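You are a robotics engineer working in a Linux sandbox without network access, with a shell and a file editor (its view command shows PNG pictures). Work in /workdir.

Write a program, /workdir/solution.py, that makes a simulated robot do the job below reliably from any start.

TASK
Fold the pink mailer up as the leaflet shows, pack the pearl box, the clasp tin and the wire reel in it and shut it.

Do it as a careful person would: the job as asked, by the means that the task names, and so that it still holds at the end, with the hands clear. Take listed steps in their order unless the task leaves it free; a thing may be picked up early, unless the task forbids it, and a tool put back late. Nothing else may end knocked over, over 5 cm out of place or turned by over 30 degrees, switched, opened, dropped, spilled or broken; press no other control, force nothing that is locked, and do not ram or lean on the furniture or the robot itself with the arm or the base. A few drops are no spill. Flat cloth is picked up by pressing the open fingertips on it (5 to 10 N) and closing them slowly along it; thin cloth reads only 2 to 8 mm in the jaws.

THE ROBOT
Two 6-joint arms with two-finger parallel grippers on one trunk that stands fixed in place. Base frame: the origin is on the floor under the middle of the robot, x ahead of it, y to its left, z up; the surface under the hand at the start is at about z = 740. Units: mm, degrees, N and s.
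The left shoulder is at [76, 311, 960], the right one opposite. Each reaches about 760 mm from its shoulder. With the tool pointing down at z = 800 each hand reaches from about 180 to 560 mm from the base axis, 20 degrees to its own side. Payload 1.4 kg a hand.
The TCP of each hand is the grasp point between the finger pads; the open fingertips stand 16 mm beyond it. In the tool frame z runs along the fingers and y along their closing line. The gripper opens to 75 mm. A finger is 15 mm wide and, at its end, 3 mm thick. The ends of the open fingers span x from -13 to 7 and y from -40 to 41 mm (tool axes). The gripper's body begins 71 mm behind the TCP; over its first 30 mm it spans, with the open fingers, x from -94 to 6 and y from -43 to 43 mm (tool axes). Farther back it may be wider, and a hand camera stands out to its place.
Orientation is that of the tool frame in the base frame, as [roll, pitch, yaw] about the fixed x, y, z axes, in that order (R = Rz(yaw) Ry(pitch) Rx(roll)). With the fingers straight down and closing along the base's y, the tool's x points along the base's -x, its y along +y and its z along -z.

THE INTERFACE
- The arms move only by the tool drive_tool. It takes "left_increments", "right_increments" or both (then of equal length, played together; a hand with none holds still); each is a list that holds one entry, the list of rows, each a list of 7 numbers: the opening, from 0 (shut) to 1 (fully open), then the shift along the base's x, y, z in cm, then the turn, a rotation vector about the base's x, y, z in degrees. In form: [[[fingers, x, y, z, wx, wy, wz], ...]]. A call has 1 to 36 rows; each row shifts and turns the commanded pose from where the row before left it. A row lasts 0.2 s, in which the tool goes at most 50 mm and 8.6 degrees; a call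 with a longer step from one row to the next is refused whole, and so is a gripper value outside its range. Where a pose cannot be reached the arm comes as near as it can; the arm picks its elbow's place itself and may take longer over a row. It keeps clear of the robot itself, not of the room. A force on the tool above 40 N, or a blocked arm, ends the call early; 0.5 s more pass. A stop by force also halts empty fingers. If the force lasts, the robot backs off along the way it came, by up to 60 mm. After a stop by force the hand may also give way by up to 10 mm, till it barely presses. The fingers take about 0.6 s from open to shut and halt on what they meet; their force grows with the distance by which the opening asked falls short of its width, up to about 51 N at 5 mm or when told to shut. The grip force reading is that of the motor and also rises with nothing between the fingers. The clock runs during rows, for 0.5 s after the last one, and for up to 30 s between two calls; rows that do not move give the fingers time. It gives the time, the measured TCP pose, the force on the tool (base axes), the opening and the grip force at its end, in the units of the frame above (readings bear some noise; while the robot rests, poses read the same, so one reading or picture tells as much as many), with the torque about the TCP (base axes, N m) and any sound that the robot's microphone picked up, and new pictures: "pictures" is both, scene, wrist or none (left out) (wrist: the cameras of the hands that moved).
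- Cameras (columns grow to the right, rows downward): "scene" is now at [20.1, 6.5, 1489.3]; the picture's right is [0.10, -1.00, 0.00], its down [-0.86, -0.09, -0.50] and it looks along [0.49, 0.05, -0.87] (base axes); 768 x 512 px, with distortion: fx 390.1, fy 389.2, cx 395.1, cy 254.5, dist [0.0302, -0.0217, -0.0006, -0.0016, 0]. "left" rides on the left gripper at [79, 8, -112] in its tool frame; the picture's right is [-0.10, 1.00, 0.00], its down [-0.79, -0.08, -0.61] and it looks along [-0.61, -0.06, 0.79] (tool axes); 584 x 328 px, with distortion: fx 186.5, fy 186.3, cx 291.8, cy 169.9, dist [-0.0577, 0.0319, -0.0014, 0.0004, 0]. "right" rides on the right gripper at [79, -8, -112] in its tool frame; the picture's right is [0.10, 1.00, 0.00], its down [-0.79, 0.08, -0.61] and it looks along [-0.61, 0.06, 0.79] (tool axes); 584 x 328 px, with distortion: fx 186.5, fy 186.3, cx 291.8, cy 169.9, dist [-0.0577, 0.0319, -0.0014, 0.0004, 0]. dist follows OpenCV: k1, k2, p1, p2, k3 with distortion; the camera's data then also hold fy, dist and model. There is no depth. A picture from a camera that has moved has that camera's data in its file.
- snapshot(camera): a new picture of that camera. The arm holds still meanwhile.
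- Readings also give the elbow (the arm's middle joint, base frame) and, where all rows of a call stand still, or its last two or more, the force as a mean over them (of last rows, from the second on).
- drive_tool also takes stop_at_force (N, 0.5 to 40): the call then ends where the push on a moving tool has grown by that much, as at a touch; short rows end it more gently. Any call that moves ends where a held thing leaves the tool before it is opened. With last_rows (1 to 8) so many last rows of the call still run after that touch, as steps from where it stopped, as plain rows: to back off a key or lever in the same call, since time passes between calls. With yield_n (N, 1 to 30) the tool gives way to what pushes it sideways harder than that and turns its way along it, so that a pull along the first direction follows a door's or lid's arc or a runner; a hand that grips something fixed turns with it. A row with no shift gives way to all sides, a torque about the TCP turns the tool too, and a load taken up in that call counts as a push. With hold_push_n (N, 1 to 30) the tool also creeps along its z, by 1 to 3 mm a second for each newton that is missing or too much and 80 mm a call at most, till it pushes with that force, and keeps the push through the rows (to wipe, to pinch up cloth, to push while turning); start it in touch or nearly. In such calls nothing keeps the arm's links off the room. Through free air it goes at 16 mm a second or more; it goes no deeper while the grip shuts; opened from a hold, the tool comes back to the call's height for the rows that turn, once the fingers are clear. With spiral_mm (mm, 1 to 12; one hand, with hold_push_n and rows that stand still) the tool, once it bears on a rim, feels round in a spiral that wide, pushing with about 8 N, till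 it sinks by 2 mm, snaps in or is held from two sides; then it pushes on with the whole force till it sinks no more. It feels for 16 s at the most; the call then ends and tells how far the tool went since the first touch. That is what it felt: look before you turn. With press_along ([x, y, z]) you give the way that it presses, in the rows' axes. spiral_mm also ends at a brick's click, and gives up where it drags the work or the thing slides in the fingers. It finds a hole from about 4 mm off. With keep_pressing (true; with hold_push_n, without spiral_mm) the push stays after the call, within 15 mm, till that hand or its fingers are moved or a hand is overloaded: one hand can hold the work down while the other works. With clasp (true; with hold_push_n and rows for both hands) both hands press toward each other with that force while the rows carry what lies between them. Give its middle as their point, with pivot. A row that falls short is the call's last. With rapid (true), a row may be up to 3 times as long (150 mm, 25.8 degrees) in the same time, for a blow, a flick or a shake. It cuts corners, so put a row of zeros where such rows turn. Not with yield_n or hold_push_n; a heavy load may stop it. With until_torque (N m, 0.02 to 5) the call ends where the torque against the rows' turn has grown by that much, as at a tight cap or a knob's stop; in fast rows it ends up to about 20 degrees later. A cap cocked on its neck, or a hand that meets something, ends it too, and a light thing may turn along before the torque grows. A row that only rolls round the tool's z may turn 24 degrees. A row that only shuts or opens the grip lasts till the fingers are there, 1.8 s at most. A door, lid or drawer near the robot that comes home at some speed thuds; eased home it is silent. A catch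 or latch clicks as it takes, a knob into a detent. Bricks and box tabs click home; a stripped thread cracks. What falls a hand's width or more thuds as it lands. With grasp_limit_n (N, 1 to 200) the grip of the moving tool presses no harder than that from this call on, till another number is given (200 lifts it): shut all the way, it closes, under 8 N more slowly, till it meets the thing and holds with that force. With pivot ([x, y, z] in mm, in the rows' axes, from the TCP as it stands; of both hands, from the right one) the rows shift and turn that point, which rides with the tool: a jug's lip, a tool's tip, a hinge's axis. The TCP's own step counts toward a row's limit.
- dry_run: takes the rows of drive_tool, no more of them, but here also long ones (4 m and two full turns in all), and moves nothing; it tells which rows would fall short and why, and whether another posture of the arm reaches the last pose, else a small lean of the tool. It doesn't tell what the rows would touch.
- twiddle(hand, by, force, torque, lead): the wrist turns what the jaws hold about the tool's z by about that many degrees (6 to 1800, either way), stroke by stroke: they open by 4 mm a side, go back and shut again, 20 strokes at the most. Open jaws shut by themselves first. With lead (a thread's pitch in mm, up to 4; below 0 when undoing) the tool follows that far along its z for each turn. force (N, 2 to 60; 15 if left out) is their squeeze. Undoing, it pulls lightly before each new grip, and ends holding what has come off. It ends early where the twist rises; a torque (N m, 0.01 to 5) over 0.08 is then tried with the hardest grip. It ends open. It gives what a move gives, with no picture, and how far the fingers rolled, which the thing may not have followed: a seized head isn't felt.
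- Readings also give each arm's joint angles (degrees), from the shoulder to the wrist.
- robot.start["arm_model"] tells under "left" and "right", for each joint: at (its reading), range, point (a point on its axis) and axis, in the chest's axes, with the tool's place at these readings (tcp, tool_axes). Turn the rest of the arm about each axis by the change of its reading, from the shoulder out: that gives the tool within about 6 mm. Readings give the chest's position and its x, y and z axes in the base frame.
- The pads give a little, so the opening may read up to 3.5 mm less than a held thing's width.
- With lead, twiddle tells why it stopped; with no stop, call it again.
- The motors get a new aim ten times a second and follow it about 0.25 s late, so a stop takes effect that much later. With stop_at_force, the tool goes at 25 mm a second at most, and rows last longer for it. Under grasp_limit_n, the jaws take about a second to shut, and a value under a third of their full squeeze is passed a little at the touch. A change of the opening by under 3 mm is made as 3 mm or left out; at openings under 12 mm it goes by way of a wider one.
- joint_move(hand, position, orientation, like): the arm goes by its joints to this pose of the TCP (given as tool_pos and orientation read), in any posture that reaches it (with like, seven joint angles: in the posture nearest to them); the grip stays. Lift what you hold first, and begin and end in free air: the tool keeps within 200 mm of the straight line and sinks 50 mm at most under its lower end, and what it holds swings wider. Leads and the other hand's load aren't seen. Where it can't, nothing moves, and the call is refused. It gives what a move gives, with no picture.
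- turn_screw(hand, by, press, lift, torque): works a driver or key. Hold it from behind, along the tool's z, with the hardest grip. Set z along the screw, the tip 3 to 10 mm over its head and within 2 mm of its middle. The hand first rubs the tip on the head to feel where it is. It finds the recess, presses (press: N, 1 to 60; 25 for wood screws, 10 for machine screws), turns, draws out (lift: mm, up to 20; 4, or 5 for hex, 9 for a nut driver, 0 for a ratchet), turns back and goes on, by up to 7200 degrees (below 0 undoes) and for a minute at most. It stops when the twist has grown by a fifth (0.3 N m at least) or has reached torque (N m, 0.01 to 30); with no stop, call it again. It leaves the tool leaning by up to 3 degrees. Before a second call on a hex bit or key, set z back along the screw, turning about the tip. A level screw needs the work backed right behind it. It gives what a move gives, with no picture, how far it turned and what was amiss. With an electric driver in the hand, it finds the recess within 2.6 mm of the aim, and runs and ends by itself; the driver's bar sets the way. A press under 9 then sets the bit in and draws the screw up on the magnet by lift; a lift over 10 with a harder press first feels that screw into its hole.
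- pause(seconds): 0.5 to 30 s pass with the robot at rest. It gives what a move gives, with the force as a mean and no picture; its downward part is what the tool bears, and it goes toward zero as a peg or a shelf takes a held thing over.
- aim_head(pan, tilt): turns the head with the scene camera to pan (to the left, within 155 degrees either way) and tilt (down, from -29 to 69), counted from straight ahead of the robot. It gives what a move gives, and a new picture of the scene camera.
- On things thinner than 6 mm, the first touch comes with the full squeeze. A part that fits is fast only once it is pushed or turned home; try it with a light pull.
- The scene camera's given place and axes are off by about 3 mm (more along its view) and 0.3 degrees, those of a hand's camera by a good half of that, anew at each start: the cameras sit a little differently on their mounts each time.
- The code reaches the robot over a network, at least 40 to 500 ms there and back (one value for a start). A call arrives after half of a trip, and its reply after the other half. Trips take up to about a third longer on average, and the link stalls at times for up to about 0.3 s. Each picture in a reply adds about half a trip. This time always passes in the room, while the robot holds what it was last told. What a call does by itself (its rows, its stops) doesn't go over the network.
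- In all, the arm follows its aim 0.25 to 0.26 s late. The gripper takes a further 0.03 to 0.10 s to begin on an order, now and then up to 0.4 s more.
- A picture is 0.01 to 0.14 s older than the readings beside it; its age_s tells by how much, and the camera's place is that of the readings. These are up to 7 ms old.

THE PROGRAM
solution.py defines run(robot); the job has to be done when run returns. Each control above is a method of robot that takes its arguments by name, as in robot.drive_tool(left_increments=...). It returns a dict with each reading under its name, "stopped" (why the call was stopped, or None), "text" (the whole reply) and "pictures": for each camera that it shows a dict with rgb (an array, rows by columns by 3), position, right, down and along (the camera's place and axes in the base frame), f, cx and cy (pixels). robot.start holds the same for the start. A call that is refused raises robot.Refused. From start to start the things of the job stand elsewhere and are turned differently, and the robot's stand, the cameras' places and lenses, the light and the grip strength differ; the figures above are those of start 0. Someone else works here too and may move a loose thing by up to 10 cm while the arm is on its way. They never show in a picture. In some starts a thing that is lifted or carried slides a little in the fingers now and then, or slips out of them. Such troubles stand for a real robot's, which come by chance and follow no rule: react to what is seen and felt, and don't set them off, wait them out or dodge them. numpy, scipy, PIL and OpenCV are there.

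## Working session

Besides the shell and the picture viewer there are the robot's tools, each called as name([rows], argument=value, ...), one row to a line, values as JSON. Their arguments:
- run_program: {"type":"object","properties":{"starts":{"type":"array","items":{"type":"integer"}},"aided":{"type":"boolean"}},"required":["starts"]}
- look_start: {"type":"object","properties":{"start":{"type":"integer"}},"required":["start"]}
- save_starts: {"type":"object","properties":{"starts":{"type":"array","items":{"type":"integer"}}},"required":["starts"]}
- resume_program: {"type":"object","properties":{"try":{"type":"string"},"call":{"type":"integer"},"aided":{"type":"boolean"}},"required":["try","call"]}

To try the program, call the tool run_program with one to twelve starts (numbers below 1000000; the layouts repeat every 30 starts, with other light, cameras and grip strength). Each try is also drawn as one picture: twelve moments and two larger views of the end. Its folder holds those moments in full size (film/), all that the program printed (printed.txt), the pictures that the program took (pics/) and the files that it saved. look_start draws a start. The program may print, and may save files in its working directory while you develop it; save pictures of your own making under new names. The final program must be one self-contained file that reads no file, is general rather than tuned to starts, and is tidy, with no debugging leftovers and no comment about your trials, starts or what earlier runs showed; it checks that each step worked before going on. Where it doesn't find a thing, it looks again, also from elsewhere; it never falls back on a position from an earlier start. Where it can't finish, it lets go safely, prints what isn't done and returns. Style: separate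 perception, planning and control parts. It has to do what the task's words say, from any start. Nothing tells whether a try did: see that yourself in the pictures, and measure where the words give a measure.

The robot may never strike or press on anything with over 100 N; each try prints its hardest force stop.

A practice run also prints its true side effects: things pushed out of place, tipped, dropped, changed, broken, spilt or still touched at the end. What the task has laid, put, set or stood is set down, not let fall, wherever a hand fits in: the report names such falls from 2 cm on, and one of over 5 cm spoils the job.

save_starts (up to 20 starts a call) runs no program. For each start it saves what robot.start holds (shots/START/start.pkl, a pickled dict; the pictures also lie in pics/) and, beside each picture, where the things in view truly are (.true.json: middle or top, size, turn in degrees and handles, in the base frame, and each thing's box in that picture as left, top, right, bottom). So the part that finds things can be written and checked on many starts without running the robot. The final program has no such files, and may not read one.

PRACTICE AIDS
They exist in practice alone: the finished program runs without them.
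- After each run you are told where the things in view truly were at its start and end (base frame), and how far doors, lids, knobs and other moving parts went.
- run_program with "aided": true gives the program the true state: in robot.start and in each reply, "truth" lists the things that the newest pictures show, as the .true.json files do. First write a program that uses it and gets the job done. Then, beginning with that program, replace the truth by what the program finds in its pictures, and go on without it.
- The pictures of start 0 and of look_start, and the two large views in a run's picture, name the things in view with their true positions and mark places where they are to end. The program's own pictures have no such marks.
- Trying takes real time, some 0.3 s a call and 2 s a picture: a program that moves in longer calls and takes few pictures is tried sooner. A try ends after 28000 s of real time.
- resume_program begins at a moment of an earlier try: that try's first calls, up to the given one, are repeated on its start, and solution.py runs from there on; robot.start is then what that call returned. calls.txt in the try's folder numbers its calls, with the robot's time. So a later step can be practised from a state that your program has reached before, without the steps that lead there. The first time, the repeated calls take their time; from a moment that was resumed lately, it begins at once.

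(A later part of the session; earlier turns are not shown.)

```bash
cd /workdir && wc -l src/* && cat src/a_geom.py src/b_arm.py src/c_mailer.py
```

```text
   112 src/a_geom.py
   126 src/b_arm.py
   118 src/c_mailer.py
    85 src/d2_calibration.py
    78 src/d3_eyes.py
   294 src/d_perception.py
   513 src/e_planning.py
   246 src/f_control.py
   575 src/g_job.py
  2147 total
"""Folds a roll-end mailer from its flat blank, packs three things in it and shuts it.

Parts: geometry and models, perception, planning, control, and the job itself.
Units are mm, degrees and N. The mailer's own frame has X to the right of someone
who faces its front wall, Y towards the lid and Z up from the table.
"""
from contextlib import suppress
from dataclasses import dataclass, field, replace
from itertools import product

import cv2
import numpy as np
from scipy.ndimage import map_coordinates
from scipy.optimize import least_squares
from scipy.spatial.transform import Rotation

TABLE_Z = 740.0
LEFT, RIGHT = "left", "right"
SIDES = (LEFT, RIGHT)
SIGN = {LEFT: -1, RIGHT: 1}
OTHER = {LEFT: RIGHT, RIGHT: LEFT}
EX, EY, EZ = np.eye(3)


class Failure(Exception):
    """A step of the job cannot be finished."""


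class Setback(Exception):
    """A move was cut short, or the work is not where it was; the step may be tried again."""


# ======================================================================================
# Geometry
# ======================================================================================

def vec(*values):
    return np.array(values, float)


def unit(v):
    v = np.asarray(v, float)
    return v / np.linalg.norm(v)


def sin(degrees):
    return np.sin(np.radians(degrees))


def cos(degrees):
    return np.cos(np.radians(degrees))


def wrap(degrees, period=360.0):
    return (degrees + period / 2) % period - period / 2


def turn(rotation_vector):
    """Rotation matrix of a rotation vector in degrees."""
    return cv2.Rodrigues(np.radians(np.asarray(rotation_vector, float)))[0]


def turn_vector(matrix):
    return Rotation.from_matrix(matrix).as_rotvec(degrees=True)


def tool_axes(along, camera_side):
    """Tool orientation with the fingers pointing along a direction and the camera to one side."""
    z = unit(along)
    x = unit(np.asarray(camera_side, float) - z * (z @ camera_side))
    return np.column_stack([x, np.cross(z, x), z])


@dataclass
class Pose:
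    p: np.ndarray
    R: np.ndarray = field(default_factory=lambda: np.eye(3))

    def __matmul__(self, other):
        return Pose(self.p + self.R @ other.p, self.R @ other.R)

    def inverse(self):
        return Pose(-self.R.T @ self.p, self.R.T)

    def apply(self, points):
        return np.asarray(points, float) @ self.R.T + self.p

    def shifted(self, offset):
        return Pose(self.p + offset, self.R)

    def turned(self, rotation_vector, about):
        R = turn(rotation_vector)
        return Pose(about + R @ (self.p - about), R @ self.R)

    def towards(self, other, share):
        return Pose(self.p + share * (other.p - self.p),
                    turn(share * turn_vector(other.R @ self.R.T)) @ self.R)


def on_table(x, y, yaw):
    return Pose(vec(x, y, TABLE_Z), turn(EZ * yaw))


def yaw_of(pose):
    return np.degrees(np.arctan2(pose.R[1, 0], pose.R[0, 0]))


def apart(a, b):
    """How far two poses on the table differ, with a degree counting as 2.5 mm."""
    return np.hypot(np.linalg.norm(a.p - b.p), 2.5 * wrap(yaw_of(a) - yaw_of(b)))


# ======================================================================================
# Model of an arm
# ======================================================================================

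JOINT_LOW = vec(-148, -88, 20, -88, 2, -118)
JOINT_HIGH = vec(173, 118, 175, 88, 178, 118)
JOINT_STIFFNESS = vec(80, 80, 80, 10, 10, 10) * 1000 * np.pi / 180    # N mm per degree
JOINT_FRICTION = vec(0.12, 0.37, 0.22, 0.29, 0.27, 0.2)                # degrees of lag
UNSEEN_FLEX = 0.06    # share of a joint's wind-up that lies beyond its motor's reading
UPPER_ARM, FOREARM, WRIST_LINK = 264.0, vec(-60, 0, 245), 74.0
WRIST_TO_TCP = vec(44.2, 0, 166.2)
TCP_TO_TIP = Pose(vec(3, 0, 15))
FULL_GAP = 75.0


SPHERE = np.array([unit(v) for v in product((-1, 0, 1), repeat=3) if any(v)])
TRUNK = np.array(list(product((-100, 158), (-380, 380), (878, 895))), float)


def padded(points, radius):
    """Points whose convex hull is that of the given ones, grown by a radius."""
    return (np.array(points, float)[:, None] + radius * SPHERE).reshape(-1, 3)


class ArmModel:
    """Kinematics of one arm, as its motors read it and as it truly stands.

    The errors are six joint offsets, the shift and tilt of the arm's foot, and the
    shift and tilt of the hand camera on its mount.
    """

    ERROR_SPREAD = vec(1.2, 2, 2.5, 3, 2, 2, 5, 5, 4, 0.8, 0.8, 1.7, 1.7, 2.2, 0.2, 0.2)

    def __init__(self, side):
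        self.sign = SIGN[side]
        self.foot = vec(60, -300 * self.sign, 960)
        self.errors = np.zeros(16)

    def chain(self, q):
        """Points on the six joint axes, the axes, and the TCP's pose."""
        R = turn(EZ * self.sign * q[0])
        shoulder, pitch_axis = self.foot + 20 * R[:, 0], R[:, 1]
        R = R @ turn(EY * q[1])
        elbow = shoulder + UPPER_ARM * R[:, 2]
        R = R @ turn(EY * q[2])
        wrist = elbow + R @ FOREARM
        R = R @ turn(EY * q[3])
        knuckle, swing_axis = wrist + WRIST_LINK * R[:, 2], self.sign * R[:, 0]
        R = R @ turn(EX * self.sign * (q[4] - 90)) @ turn(EZ * self.sign * q[5])
        points = np.array([self.foot, shoulder, elbow, wrist, knuckle, knuckle])
        axes = np.array([self.sign * EZ, pitch_axis, pitch_axis, pitch_axis, swing_axis,
                         self.sign * R[:, 2]])
        return points, axes, Pose(knuckle + R @ WRIST_TO_TCP, R)

    def read_tcp(self, q):
        return self.chain(q)[2]

    def read_joints(self, tcp):
        """Joint angles for a TCP pose as it is read; a pose too far off gives a straight elbow."""
        knuckle = tcp.p - tcp.R @ WRIST_TO_TCP - self.foot
        heading = np.degrees(np.arctan2(knuckle[1], knuckle[0]))
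        plane = turn(EZ * heading)
        along = plane.T @ tcp.R[:, 2]
        pitch = np.degrees(np.arctan2(along[0], along[2])) % 360
        swing = -np.degrees(np.arcsin(np.clip(along[1], -1, 1)))
        wrist = plane.T @ knuckle - 20 * EX - WRIST_LINK * vec(sin(pitch), 0, cos(pitch))
        forearm = np.linalg.norm(FOREARM)
        bend = np.arccos(np.clip((wrist @ wrist - UPPER_ARM ** 2 - forearm ** 2)
                                 / (2 * UPPER_ARM * forearm), -1, 1))
        shoulder = np.degrees(np.arctan2(wrist[0], wrist[2])
                              - np.arctan2(forearm * np.sin(bend), UPPER_ARM + forearm * np.cos(bend)))
        elbow = np.degrees(bend + np.arctan2(-FOREARM[0], FOREARM[2]))
        roll = (plane @ turn(EY * pitch) @ turn(EX * swing)).T @ tcp.R
        return vec(self.sign * heading, shoulder, elbow, pitch - shoulder - elbow,
                   90 + self.sign * swing, self.sign * np.degrees(np.arctan2(roll[1, 0], roll[0, 0])))

    def footing(self, errors):
        tilt = turn([errors[9], errors[10], 0])
        return Pose(self.foot + errors[6:9] - tilt @ self.foot, tilt)

    def tip(self, q, errors=None):
        """True pose of the point between the fingertips at these joint readings."""
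        errors = self.errors if errors is None else errors
        return self.footing(errors) @ self.read_tcp(q + errors[:6]) @ TCP_TO_TIP

    def joints(self, tip):
        """Joint readings at which the fingertips truly have this pose."""
        tcp = self.footing(self.errors).inverse() @ tip @ TCP_TO_TIP.inverse()
        return self.read_joints(tcp) - self.errors[:6]

    def camera(self, q, mount, errors=None):
        """True pose of the hand camera, whose given pose in the tool's frame is mount."""
        errors = self.errors if errors is None else errors
        true_mount = Pose(mount.p + errors[11:14], mount.R @ turn([errors[14], errors[15], 0]))
        return self.tip(q, errors) @ TCP_TO_TIP.inverse() @ true_mount

    def bodies(self, q, gap, margin):
        """Convex hulls round the two fingers, the gripper's body, and the parts behind it."""
        points, axes, _ = self.chain(q + self.errors[:6])
        _, shoulder, elbow, wrist, knuckle, _ = self.footing(self.errors).apply(points)
        hand = [padded([(x, side * (gap / 2 + y), z) for y, x, z in
                        ((0, 4, 0), (0, -5, 0), (3, 4, 0), (3, -5, 0), (0, 4, -87), (0, -88, -87),
                         (19, 4, -87), (19, -88, -87))], margin) for side in (-1, 1)]
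        hand += [padded(list(product((-97, 3), (-46, 46), (-117, -87))), margin),
                 padded([(-47, 0, -130), (-47, 0, -215)], 34 + margin),
                 padded([(0, 0, -150), (76, -8 * self.sign, -138)], 24 + margin)]
        swing_motor = knuckle - self.sign * axes[4] * 85
        return [self.tip(q).apply(part) for part in hand] + [
            padded(ends, radius + margin) for ends, radius in
            (((knuckle, swing_motor), 40), ((knuckle, wrist), 48), ((wrist, elbow), 58), ((elbow, shoulder), 58))]

    def margin(self, tip):
        """Degrees that the joints have left to their limits at this pose."""
        q = self.joints(tip)
        return min((q - JOINT_LOW).min(), (JOINT_HIGH - q).min())

    def jacobian(self, q, point):
        """Shift of a point on the tool (mm) and turn of the tool per degree of each joint."""
        points, axes, _ = self.chain(q)
        return np.vstack([np.radians(np.cross(axes, point - points)).T, axes.T])

    def wind_up(self, q, force, point):
        """How far the soft joints must be aimed past q to exert this force at this point."""
        return np.degrees(self.jacobian(q, point)[:3].T @ force) / JOINT_STIFFNESS


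# ======================================================================================
# Model of the mailer
# ======================================================================================

CARD = 3.0
HALF_WIDTH, HALF_DEPTH, WALL = 98.2, 56.5, 63.0
FRONT, BACK = "front", "back"
END_SIGN = {FRONT: -1, BACK: 1}


@dataclass
class Panel:
    """A panel of the flat blank: it hangs on its parent by a crease and reaches outward from it."""
    parent: str
    crease: np.ndarray
    outward: np.ndarray
    outline: np.ndarray

    @property
    def axis(self):
        return vec(self.outward[1], -self.outward[0], 0)

    @property
    def length(self):
        return ((self.outline - self.crease) @ self.outward).max()


def blank_panels():
    def panel(parent, crease, outward, outline):
        return Panel(parent, vec(*crease, 0), outward, np.array([(x, y, 0.0) for x, y in outline]))

    def mirrored(half):
        return half + [(-x, y) for x, y in half[::-1]]

    notch = [(11.5 * sin(a), -119.5 + 11.5 * cos(a)) for a in (12, 38, 64, 90)]
    corner = [(60 + 22 * cos(a), 264 + 22 * sin(a)) for a in np.linspace(0, 90, 5)]
    ear = [(95, 59.5), (146.8, 59.5), (146.8, 102), (121, 117), (95, 117.8)]
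    panels = {
        "base": panel(None, (0, 0), EY, mirrored([(98.2, -56.5), (98.2, 56.5)])),
        "front wall": panel("base", (0, -56.5), -EY, mirrored(notch + [(95, -119.5), (95, -56.5)])),
        "back wall": panel("base", (0, 56.5), EY, mirrored([(95, 56.5), (95, 119.5)])),
        "lid": panel("back wall", (0, 119.5), EY, mirrored([(87, 119.5), (87, 229)])),
        "tuck": panel("lid", (0, 229), EY, mirrored([(81, 229)] + corner))}
    for side, sign in SIGN.items():
        for name, parent, crease, outline in (
                ("front ear", "front wall", (95, -88), [(x, -y) for x, y in ear[::-1]]),
                ("back ear", "back wall", (95, 88), ear),
                ("outer wall", "base", (98.2, 0),
                 [(98.2, -58.2), (161.2, -58.2), (161.2, 58.2), (98.2, 58.2)]),
                ("wall top", side + " outer wall", (161.2, 0),
                 [(161.2, -55.5), (168.1, -54.6), (168.1, 54.6), (161.2, 55.5)]),
                ("inner wall", side + " wall top", (168.1, 0),
                 [(168.1, -54.6), (229.7, -52), (229.7, 52), (168.1, 54.6)]),
                ("lid wing", "lid", (87, 190),
                 [(87, 122), (97, 124.5), (107, 130.3), (118, 140), (130, 154.5), (139.3, 170),
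                  (139.3, 205.5), (87, 224)])):
            panels[f"{side} {name}"] = panel(parent, (sign * crease[0], crease[1]), sign * EX,
                                             [(sign * x, y) for x, y in outline[::sign]])
    return panels


PANELS = blank_panels()
CREASES = [name for name in PANELS if name != "base"]


@dataclass
class Mailer:
    """Where the mailer lies and how far each crease is folded."""
    frame: Pose
    angles: dict = field(default_factory=lambda: dict.fromkeys(CREASES, 0.0))

    def folded(self, angles):
        return Mailer(self.frame, {**self.angles, **angles})

    def placed(self, frame):
        return Mailer(frame, self.angles)

    def placements(self):
        """For each panel, the pose that takes its middle plane from the blank to the mailer's frame."""
        poses = {"base": Pose(EZ * CARD / 2)}
        for name in CREASES:
            panel = PANELS[name]
            fold = Pose(np.zeros(3)).turned(panel.axis * self.angles[name], panel.crease)
            poses[name] = poses[panel.parent] @ fold
        return poses

    def corners(self):
        return self.frame.apply(np.vstack([pose.apply(PANELS[name].outline)
                                           for name, pose in self.placements().items()]))


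ITEM_HEIGHT = 16.0


@dataclass
class Item:
    """A thing to be packed, the width at which it is gripped, and where it lies.

    Its colour reaches from its top down to the height `coloured_from`.
    """
    name: str
    footprint: np.ndarray
    width: float
    round: bool
    coloured_from: float
    pose: Pose = None

    def corners(self, pose=None):
        return (pose or self.pose).apply(np.vstack([self.footprint + EZ * z
                                                    for z in (self.coloured_from, ITEM_HEIGHT)]))


def things_to_pack():
    circle = np.array([(cos(a), sin(a), 0) for a in range(0, 360, 20)])
    return [Item("pearl box", np.array(list(product((-35, 35), (-23, 23), [0.0]))), 46, False, 3),
            Item("clasp tin", 22 * circle, 44, True, 6), Item("wire reel", 24 * circle, 48, True, 13)]
```

```bash
cd /workdir && cat src/e_planning.py
```

```text
# ======================================================================================
# Planning: goals for the fingertips, in the mailer's frame unless said otherwise
# ======================================================================================

@dataclass
class Goal:
    """Where the fingertips are to be, how far apart, and the force that they are to exert.

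    The force acts at `contact`, a point in the frame of the fingertips.
    """
    pose: Pose
    gap: float = 0.0
    force: np.ndarray = field(default_factory=lambda: np.zeros(3))
    contact: np.ndarray = field(default_factory=lambda: np.zeros(3))

    def towards(self, other, share):
        return Goal(self.pose.towards(other.pose, share), other.gap,
                    self.force + share * (other.force - self.force),
                    self.contact + share * (other.contact - self.contact))

    def seen_from(self, frame):
        """This goal, given in a frame, in the coordinates that the frame is given in."""
        return replace(self, pose=frame @ self.pose, force=frame.R @ self.force)

    def shifted(self, x=0.0, y=0.0, z=0.0):
        return Goal(self.pose.shifted(vec(x, y, z)), self.gap)

    def backed(self, distance):
        return self.shifted(*-distance * self.pose.R[:, 2])

    def opened(self, gap):
        return Goal(self.pose, gap)

    def pushing(self, force):
        return replace(self, force=force)


def slant(side, azimuth, elevation, roll=0.0):
    """Tool orientation for work on the mailer.

    The fingers point towards the lid at azimuth 0 and inward from the hand's own side at 90,
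    and elevation tips them down. At roll 0 the jaws close level, with the camera underneath.
    """
    ahead = vec(-SIGN[side] * sin(azimuth), cos(azimuth), 0)
    beside = vec(-SIGN[side] * cos(azimuth), -sin(azimuth), 0)
    below = -ahead * sin(elevation) - EZ * cos(elevation)
    return tool_axes(ahead * cos(elevation) - EZ * sin(elevation), below * cos(roll) + beside * sin(roll))


def reach(side, outward, y, z, *angles):
    """A goal so far out on the hand's own side, with the tool slanted by the angles."""
    return Goal(Pose(vec(SIGN[side] * outward, y, z), slant(side, *angles)))


def bearing_down(axes, press, lean=0.1):
    """A downward force that leans a little along the fingers, so that they do not slide back."""
    return press * (lean * unit(axes[:, 2] * vec(1, 1, 0)) - EZ)


def panel_pose(name, angles):
    return Mailer(None).folded(angles).placements()[name]


def crease_moment(name, angle, rest=0.0, set_share=0.6):
    """Moment (N mm) to hold a crease that rested at `rest` and takes a set as it is bent farther."""
    width = np.ptp(PANELS[name].outline @ PANELS[name].axis)
    return 0.026 * width * max(0, angle - max(rest, set_share * (angle - 12)))


# ---- Places to wait and to look from ------------------------------------------------

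WORK_PLACE, SHUTTING_PLACE = on_table(440, 0, -90), on_table(428, 0, -90)
FIRST_VIEWS = [(250, 100, 180, 35, 25, -70), (150, -40, 120, 35, 75, -80),
               (240, -100, 200, 85, 30, 95), (130, 0, 120, 105, 85, 100)]
CLOSE_VIEWS = [(130, 40, 60, 40, 70, -90), (130, 60, 100, 105, 55, 20), (200, -100, 110, 90, 30, 55),
               (150, -30, 160, 15, 25, -50), (140, -120, 120, 0, 85, 45)]


def clear_of_table(side):
    """In the robot's frame: high up and out of the scene camera's way."""
    return Goal(Pose(vec(255, -470 * SIGN[side], 985), tool_axes(-EZ, -EX)))


def gate(side):
    """In the robot's frame: beside the standing lid, with the hand camera on the box."""
    return reach(side, 200, -50, 190, 75, 45).seen_from(WORK_PLACE)


def viewpoint(side, view):
    """In the robot's frame: a pose from which the hand camera sees the flat blank."""
    return reach(side, *view).opened(FULL_GAP).seen_from(on_table(410, 0, -90))


# ---- Sliding the blank on the table -------------------------------------------------

SLIDE_SPOTS = [(f"{side} {name}", vec(SIGN[side] * x, y, CARD)) for side in SIDES for name, x, y in
               (("front ear", 120, -88), ("back ear", 120, 88), ("lid wing", 110, 185),
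                ("outer wall", 130, -20), ("outer wall", 130, 0), ("outer wall", 130, 20))]


def square_place(table):
    """Where the blank lies for lifting its front wall and side walls."""
    return on_table(max(395, table.edge + 80), 0, -90)


def lifting_place(table):
    """Where the right hand can take the lid by its wing."""
    return on_table(max(400, table.edge + 112), -85, -128)


def short_of_leaflet(mailer, frame, table):
    """The frame, drawn towards the robot as far as the mailer needs to stay clear of the leaflet."""
    return frame.shifted(-EX * max(0, mailer.placed(frame).corners()[:, 0].max() - table.leaflet + 16))


def slide_frames(mailer, target, table, share=1.0, count=6):
    """The mailer's frames along a share of its way to a target."""
    middle, start = vec(0, 50, 0), mailer.frame
    frames = [start]
    for s in np.linspace(0, share, count)[1:]:
        R = start.towards(target, s).R
        frame = Pose((1 - s) * start.apply(middle) + s * target.apply(middle) - R @ middle, R)
        frames.append(short_of_leaflet(mailer, frame, table))
    return frames


def heading_from(model, point):
    return np.degrees(np.arctan2(point[1] - model.foot[1], point[0] - model.foot[0]))


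def pointing(heading, elevation):
    ahead = vec(cos(heading), sin(heading), 0)
    return tool_axes(ahead * cos(elevation) - EZ * sin(elevation), -ahead)


def ease(model, pose):
    """How comfortably an arm takes a pose: clear of its joint limits and of the robot's trunk."""
    q = model.joints(pose)
    nearest = min(pose.apply(vec(76, 0, -127))[0], model.chain(q)[0][4][0])
    return min(model.margin(pose), q[2] - 40, (nearest - 180) / 3)


def slide_tracks(model, spots, frames, table, elevations):
    """The tracks that one hand can follow with a spot of the blank, as (elevation, poses)."""
    for spot in spots:
        points = np.array([frame.apply(spot) for frame in frames])
        if max(table.edge + 28, 280) < points[:, 0].min() and points[:, 0].max() < table.leaflet - 90:
            for elevation in elevations:
                poses = [Pose(p, pointing(heading_from(model, points.mean(0)), elevation)) for p in points]
                if min(ease(model, pose) for pose in poses) > 12:
                    yield elevation, poses
                    break


def plan_slide(models, mailer, target, table):
    """In the robot's frame: poses of two fingertips that drag the blank as far as they can, or None."""
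    poses = mailer.placements()
    spots = [spot for name, spot in SLIDE_SPOTS if poses[name].apply(spot)[2] < 3 * CARD]
    elevations = (88, 80, 72, 64) if mailer.angles["back wall"] < 65 else (56, 62, 50)
    for share in (1, 0.8, 0.65, 0.5, 0.4, 0.3, 0.2):
        frames = slide_frames(mailer, target, table, share)
        pairs = [(min(left_elevation, right_elevation) + 0.1 * min(np.linalg.norm(left[0].p - right[0].p), 300),
                  {LEFT: left, RIGHT: right})
                 for (left_elevation, left), (right_elevation, right)
                 in product(*(list(slide_tracks(models[side], spots, frames, table, elevations))
                              for side in SIDES))
                 if min(a.p[1] - b.p[1] for a, b in zip(left, right)) > 170]
        if pairs:
            return max(pairs, key=lambda pair: pair[0])[1]
    return None


def dragging(poses, press=5.0, friction=0.7):
    """Goals that come down on the first pose and pull the card through the others."""
    ways = np.gradient([pose.p for pose in poses], axis=0)
    pulls = [press * (friction * way / max(np.linalg.norm(way), 1.5) - EZ) for way in ways]
    return [Goal(poses[0]).shifted(z=-1), Goal(poses[0], 0, -press * EZ)] + [
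        Goal(pose, 0, pull) for pose, pull in zip(poses, pulls)]


# ---- Raising a flat flap ------------------------------------------------------------

class Pinch:
    """One fingertip bears on the card behind a crease, and the other swings the flap's edge up."""

    PRESS, BEHIND, SWING = 18.0, 7.0, (8, 16, 25, 34, 44)

    def __init__(self, side, name, spot, azimuth, elevation):
        self.side, self.name, self.panel = side, name, PANELS[name]
        self.span = self.panel.length + self.BEHIND
        self.gap = min(FULL_GAP, self.span + 8)
        middle = vec(*spot, 0) + self.panel.outward * (self.gap / 2 - self.BEHIND)
        self.upright = Goal(Pose(middle, slant(side, azimuth, elevation)), self.gap)
        self.inner = EY * np.sign(self.upright.pose.R[:, 1] @ -self.panel.outward)
        self.force = bearing_down(self.upright.pose.R, self.PRESS, 0.15)

    def start(self, inward=0.0):
        """The open jaws on the table, tilted so that the outer fingertip is sure to touch it."""
        pose = self.upright.pose.shifted(-inward * self.panel.outward)
        return Goal(pose.turned(-4 * self.panel.axis, pose.p), self.gap)

    def landed(self, start):
        return replace(start, force=self.force, contact=0.3 * self.inner * self.gap)

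    def swung(self, landed, angle, width, load=1.0, share=1.0):
        """The jaws turned about the inner fingertip, from the pose in which they have landed."""
        R, finger = turn(self.panel.axis * angle) @ landed.R, self.inner * width / 2
        pose = Pose(landed.apply(self.inner * self.gap / 2) - R @ finger, R)
        return Goal(pose, 0, load * (self.force - 3 * self.panel.outward), share * finger)

    def release(self, landed, width, gap):
        eased = self.swung(landed, 0.7 * self.SWING[-1], width, 0.25)
        free = eased.opened(gap)
        return [eased, free, free.shifted(z=3), free.backed(30).shifted(z=8),
                self.upright.opened(gap).shifted(z=75)]


FRONT_PINCH = Pinch(RIGHT, "front wall", (40, -56.5), 90, 65)
WING_PINCH = Pinch(RIGHT, "right lid wing", (87, 190), 0, 50)
HEM_PINCHES = [Pinch(side, side + " inner wall", (168.1 * SIGN[side], 0), 0, 68) for side in SIDES]


# ---- Holding the base down ----------------------------------------------------------

@dataclass
class Hold:
    """A hand's hold on the mailer, and the way by which it comes and goes."""
    side: str
    goal: Goal
    way: list


def floor_hold(side, outward, y, angles, way):
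    """Shut fingertips that press on the base; the way is given as offsets from them."""
    spot = reach(side, outward, y, CARD, *angles)
    return Hold(side, spot.pushing(bearing_down(spot.pose.R, 15)),
                [spot.shifted(SIGN[side] * out, back, up) for out, back, up in way + [(0, 0, 6)]])


LIFT_HOLD = floor_hold(LEFT, -15, -12, (5, 53, -85), [(0, -15, 77)])
BACK_HOLD = floor_hold(LEFT, 0, -14, (0, 35, -90), [(0, 0, 77)])
FRONT_HOLD = floor_hold(LEFT, 78, 25, (77, 51, -25), [(40, -25, 110), (5, -5, 50)])
SIDE_HOLDS = {side: floor_hold(side, 58, -9, (14, 62, 12), [(10, -30, 110), (0, -5, 50)]) for side in SIDES}


def bracing(hold, push):
    """The holding hand's goal while the other one pushes: it takes up what friction does not."""
    level, down = push.force * vec(1, 1, 0), max(0, -push.force[2])
    size = max(np.linalg.norm(level), 1e-6)
    return hold.goal.pushing(hold.goal.force * max(0.65, 1 - down / 30)
                             - 0.8 * level * max(0, size - 0.35 * down) / size)


# ---- Back and front walls -----------------------------------------------------------

def lifting(wall, wing=None, gap=0.0, rest=None):
    """The right jaws on the lid's wing, which they bend back flat as they raise the back wall.

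    They push through the lid's crease, so that only the wall's crease is bent.
    """
    wing = np.interp(wall, (0, 50, 102), (33, 12, -15)) if wing is None else wing
    poses = Mailer(None).folded({"back wall": wall, "right lid wing": wing}).placements()
    jaws = poses["right lid wing"] @ Pose(vec(121, 188, 0),
                                          tool_axes(-vec(cos(20), sin(20), 0), vec(sin(20), -cos(20), 0)))
    moment = 0 if rest is None else crease_moment("back wall", wall + 8, rest) + 25 * cos(wall)
    return Goal(jaws, gap, poses["lid"].R[:, 2] * moment / WALL,
                jaws.inverse().apply(poses["lid"].apply(vec(50, HALF_DEPTH + WALL, 0))))


def behind_back_wall(angle, rest):
    stages = (40, 62, 90, 102, 120, 135, 150)
    axes = slant(RIGHT, np.interp(angle, stages, (80, 88, 96, 98, 104, 106, 106)),
                 np.interp(angle, stages, (21, 21, 23, 26, 32, 38, 42)), 90)
    wall = panel_pose("back wall", {"back wall": angle})
    moment = (crease_moment("back wall", angle, rest, 0.55) + 25 * cos(angle) * (angle > rest)
              + 18 * max(0, angle - 140))
    return Goal(Pose(wall.apply(vec(70, HALF_DEPTH + 54, -4.5)), axes), 0, wall.R @ vec(0, -0.14, 1) * moment / 54)


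def on_front_edge(angle, rest):
    """The finger's flank under the edge of the front wall, which clings to it as it goes up."""
    wall = panel_pose("front wall", {"front wall": angle})
    tip = wall.apply(vec(-32, -HALF_DEPTH - WALL, -1.5)) + vec(0, -1, -np.interp(angle, (17, 65), (9, 14)))
    force = (np.interp(angle, (35, 60), (1.5, 0)) * EY
             + wall.R[:, 2] * crease_moment("front wall", angle, rest) / WALL)
    return Goal(Pose(tip, slant(RIGHT, 52, 47, -62)), 0, force - 0.25 * force[1] * EX)


def under_front_wall(angle, rest):
    """The fingertip on the outer face of the front wall, turned so as to meet it end on."""
    def at(*values):
        return np.interp(angle, (45, 75, 100, 150), values)

    wall = panel_pose("front wall", {"front wall": angle})
    point = wall.apply(vec(-33, -HALF_DEPTH - at(44, 48, 50, 50), -at(13, 6, 3, 3)))
    axes = slant(RIGHT, at(45, 32, 28, 28), at(38, 29, 26, 38), at(0, 10, 20, 35))
    force = wall.R[:, 2] * (crease_moment("front wall", angle, rest) + 25 * max(0, angle - 137)) / 50
    return Goal(Pose(point, axes), 0, force - 0.25 * force[1] * EX)


def behind_ear(side, end, wall, angle, rest=0.0):
    name, stages = f"{side} {end} ear", (0, 45, 90, 120, 152)
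    first, last = {BACK: (vec(88, 36, 60), vec(12, 42, 10)), FRONT: (vec(35, 42, -15), vec(88, 46, 5))}[end]
    ear = panel_pose(name, {end + " wall": wall, name: angle})
    height = np.interp(angle, stages, (10, 15, 24, 17, 10))
    force = ear.R[:, 2] * crease_moment(name, angle, rest) / 43
    force[2] += 0 if rest else np.interp(angle, stages, (0, 0.4, 0, -1.2, -1.8))
    return Goal(Pose(ear.apply(vec(SIGN[side] * 138, END_SIGN[end] * (HALF_DEPTH + height), -5)),
                     slant(side, *first + (last - first) * np.clip(angle / 152, 0, 1))), 0, force)


def righting(side, end, angle):
    """A fingertip on the outside of the front wall, or of the lid above the back wall."""
    outward, radius, angles = {BACK: (112, 125, (84, 36)), FRONT: (70, 45, (35, 48, -10))}[end]
    wall = panel_pose(end + " wall", {end + " wall": angle})
    point = wall.apply(vec(SIGN[side] * outward, END_SIGN[end] * (HALF_DEPTH + radius), -5))
    return Goal(Pose(point, slant(side, *angles)), 0, wall.R[:, 2] * 40 / radius * (angle > 85))


def before_wing(side, angle):
    """A fingertip on the inner face of a wing of the standing lid."""
    wing = panel_pose(side + " lid wing", {"back wall": 87, side + " lid wing": angle})
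    return Goal(Pose(wing.apply(vec(SIGN[side] * 127, 181.5, 5)), slant(side, 35, 40)))


# ---- Side walls ---------------------------------------------------------------------

# Outer wall's angle, angle of the two creases beyond it, the lower fingertip's distance from
# the last crease, gap, elevation, lean towards the lid, and the force outward and upward.
ROLL_STAGES = [(8, 24, 45, 0, 30, 0, 0, 0.4), (30, 37, 45, 0, 28, 0, -0.5, 0.2), (50, 44, 45, 0, 24, 4, -0.8, 0),
               (55, 48, 45, 30, 22, 6, -0.8, 0), (60, 54, 45, 60, 20, 8, -1, -0.3),
               (70, 75, 45, 60, 32, 18, -1.2, -1), (78, 100, 47, 56, 60, 30, -1.2, -1.5),
               (85, 125, 50, 50, 81, 30, -1.5, -2), (89, 150, 50, 36, 89, 30, -2, -2.5),
               (90, 166, 48, 22, 90, 30, -1, -2)]


def rolling(side, outer, bend, distance, gap, elevation, lean, outward, upward):
    """The jaws astride a side wall as it is rolled over its ears."""
    s, top = SIGN[side], max(0, bend - 18 * max(0, 1 - bend / 70)) / 2
    inner = panel_pose(side + " inner wall",
                       {side + " outer wall": outer, side + " wall top": top, side + " inner wall": bend - top})
    axes = turn(EX * lean) @ slant(side, np.interp(elevation, (30, 70), (78, 90)), elevation, 90)
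    across = axes[:, 1] * np.sign(axes[:, 1] @ vec(-s * sin(elevation), 0, cos(elevation)))
    point = inner.apply(vec(s * (168.1 + distance), -8, -CARD / 2))
    return Goal(Pose(point - across * gap / 2, axes), gap, vec(s * outward, 0, upward))


def rolled(side):
    return rolling(side, 90, 180, 45, 10, 90, 30, 0, 0).opened(20)


def roll_entry(side):
    return [reach(side, outward, -8, z, 78, 30, 90) for outward, z in ((255, 70), (245, 8), (217, 8))]


def on_wall_top(side, z, press=0.0):
    goal = reach(side, 94, -5, z, 40, 70)
    return goal.pushing(bearing_down(goal.pose.R, press))


def locked_side(side):
    return {f"{side} {name}": angle for name, angle in
            (("back ear", 90), ("front ear", 90), ("outer wall", 90), ("wall top", 81), ("inner wall", 98))}


# ---- The lid ------------------------------------------------------------------------

TRAY = {"back wall": 88, "front wall": 88, **locked_side(LEFT), **locked_side(RIGHT)}


def lid_lean(mailer):
    """How far the lid is lowered, as if the back wall stood as it does in TRAY."""
    return mailer.angles["lid"] + mailer.angles["back wall"] - TRAY["back wall"]


def lid_poses(lean, tuck=0.0, wing=88.0):
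    angles = {"lid": lean, "tuck": tuck, "left lid wing": wing, "right lid wing": wing}
    return Mailer(None).folded({**TRAY, **angles}).placements()


def front_wall_grip(side, gap=0.0):
    return reach(side, 38, -57, 40, 90, 55).opened(gap)


def curling(lean, tuck, gap=0.0, loaded=False):
    """The right jaws on the tuck's corner."""
    poses = lid_poses(lean, tuck)
    lid = poses["lid"]
    jaws = poses["tuck"] @ Pose(vec(62, 267, 0), tool_axes(-vec(sin(68), cos(68), 0), vec(-cos(68), sin(68), 0)))
    moment = 4.3 * (tuck - 0.6 * max(0, tuck - 12)) - 4.5 * (lean + 0.6 * max(0, -lean - 12))
    return Goal(jaws, gap, -lid.R[:, 2] * moment / 109.5 * loaded, jaws.inverse().apply(lid.apply(vec(10, 229, 0))))


def wing_grip(side, wing, lean, gap=0.0, down=0.0):
    s = SIGN[side]
    jaws = Pose(vec(s * 127, 193.5, 0), tool_axes(vec(-s, -1, 0), vec(s, -1, 0)))
    return Goal(lid_poses(lean, wing=wing)[side + " lid wing"] @ jaws, gap, -down * EZ)


def on_ridge(lean, tuck, down=0.0):
    """The right fingertips on the tuck, just beyond its crease."""
    point = lid_poses(lean, tuck)["tuck"].apply(vec(15, 237, -CARD / 2))
    return Goal(Pose(point + 3 * EZ, slant(RIGHT, 85, 56)), 0, -down * EZ)


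def astride_ridge(lean, tuck, down=0.0, wide=False):
    """The right jaws across the tuck's crease, one on the tuck and one on the lid."""
    poses = lid_poses(lean, tuck)
    front = poses["tuck"].apply(vec(10, 270, -CARD / 2))
    span = poses["lid"].apply(vec(10, 173, -CARD / 2)) - front
    gap, tilt = (74, -10) if wide else (np.linalg.norm(span), np.degrees(np.arctan2(span[2], span[1])))
    axes = turn(EX * tilt) @ slant(RIGHT, 90, 60)
    return Goal(Pose(front + vec(0, cos(tilt), sin(tilt)) * gap / 2 - 2 * axes[:, 2], axes), gap, -down * EZ)


def tucking(lean, tuck):
    """The jaws curl the tuck in behind the front wall while they lower the lid."""
    return [astride_ridge(lean + 3, tuck + 10, 1, True), astride_ridge(44, 86, 2, True)] + [
        astride_ridge(*stage) for stage in ((48, 94, 2.5), (50, 106, 3.5), (51, 120, 4), (59, 120, 4), (66, 117, 4))]


def on_lid(lean, down=0.0):
    point = lid_poses(lean)["lid"].apply(vec(0, 211.5, -CARD / 2))
    return Goal(Pose(point + 3 * EZ, slant(RIGHT, 70, 68)), 0, -down * EZ)


# ---- The things to be packed --------------------------------------------------------

OPEN_GAP = 68.0


@dataclass
class Grasp:
    """In the robot's frame: a way to take an item, and how awkward it is."""
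    pose: Pose
    elevation: float
    cost: float


def around_item(spot, axes, floor):
    """The fingertips' pose when the jaws are round the middle of an item."""
    return Pose(vec(spot[0], spot[1], floor + ITEM_HEIGHT / 2) + 5 * axes[:, 2], axes)


def packing_elevation(item):
    return 74 if item.round else 57


def plan_grasp(model, item, elevations=(90, 82, 74, 66, 57, 50, 45), leans=(0, -6, 6, -12, 12)):
    """The easiest grasp of an item as it lies, or None. The jaws square up a box that is askew."""
    if item.round:
        turns = [(heading_from(model, item.pose.p) + by, 0.05 * abs(by)) for by in range(-90, 91, 30)]
    else:
        turns = [(yaw_of(item.pose) + end + by, 0.9 * abs(by)) for end in (0, 180) for by in range(-24, 25, 12)]
    grasps = []
    for (heading, cost), elevation, lean in product(turns, elevations, leans):
        axes = turn(lean * vec(cos(heading), sin(heading), 0)) @ pointing(heading, elevation)
        pose = around_item(item.pose.p, axes, TABLE_Z + 0.45 * abs(lean))
        room = 8 + min(ease(model, pose), ease(model, pose.shifted(60 * EZ)))
        if room > 0:
            cost += 2 * abs(lean) + 0.1 * abs(elevation - 70) + 2 * max(0, 15 - room)
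            grasps.append(Grasp(pose, elevation, cost))
    return min(grasps, key=lambda grasp: grasp.cost, default=None)


def plan_packing_grasp(model, item):
    """A grasp that leaves the item level when the hand reaches into the box."""
    return plan_grasp(model, item, [packing_elevation(item)], [0])


def packing_hands(items):
    """The round things go to one end of the box each, and the other one between them."""
    round_ones = sorted((item for item in items if item.round), key=lambda item: -item.pose.p[1])
    return {**{item.name: LEFT if item.pose.p[1] > 0 else RIGHT for item in items},
            **{item.name: side for item, side in zip(round_ones, SIDES)}}


def packing_way(side, item):
    """The way into the box, past the standing lid, down to the item's place."""
    if item.round:
        axes = turn(EX * 11) @ slant(side, 90, packing_elevation(item))
        place = around_item((SIGN[side] * (item.width / 2 + 29), 2), axes, CARD + 4.4)
    else:
        place = around_item((0, 5), slant(side, 0, packing_elevation(item)), CARD)
    return [Goal(place).shifted(SIGN[side] * outward - place.p[0] * (outward > 0), y, z) for outward, y, z in
            ((250, -40, 60), (160, -35, 85), (0, -25, 85), (0, -6, 55), (0, 0, 18), (0, 0, 1))]


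def working_area(mailer, table):
    """In the robot's frame: the part of the table that the mailer or a hand will sweep."""
    frames = slide_frames(mailer, square_place(table), table, count=16) + [lifting_place(table), WORK_PLACE]
    points = [mailer.placed(frame).corners() for frame in frames]
    points.append(WORK_PLACE.apply(list(product((-365, 365), (-150, 110), [0]))))
    return cv2.convexHull(np.vstack(points)[:, :2].astype(np.float32))


def room_from(area, point):
    return -cv2.pointPolygonTest(area, (float(point[0]), float(point[1])), True)


def plan_parking(model, item, others, area, table):
    """In the robot's frame: the best spot outside the working area to set an item down, or None."""
    spots = []
    for spot in table_grid(np.arange(280, 620, 20.0), np.arange(-560, 561, 20.0)).reshape(-1, 3):
        room = min([room_from(area, spot) - 55] + [np.linalg.norm(spot - other.pose.p) - 95 for other in others])
        if room > 0 and table.holds(spot, 45):
            pose = around_item(spot, pointing(heading_from(model, spot), packing_elevation(item)), TABLE_Z)
            comfort = min(ease(model, pose), ease(model, pose.shifted(60 * EZ)))
            if comfort > 4:
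                spots.append((np.linalg.norm(spot - item.pose.p) - 8 * min(comfort, 16) - min(room, 25), spot))
    return min(spots, key=lambda entry: entry[0])[1] if spots else None
```

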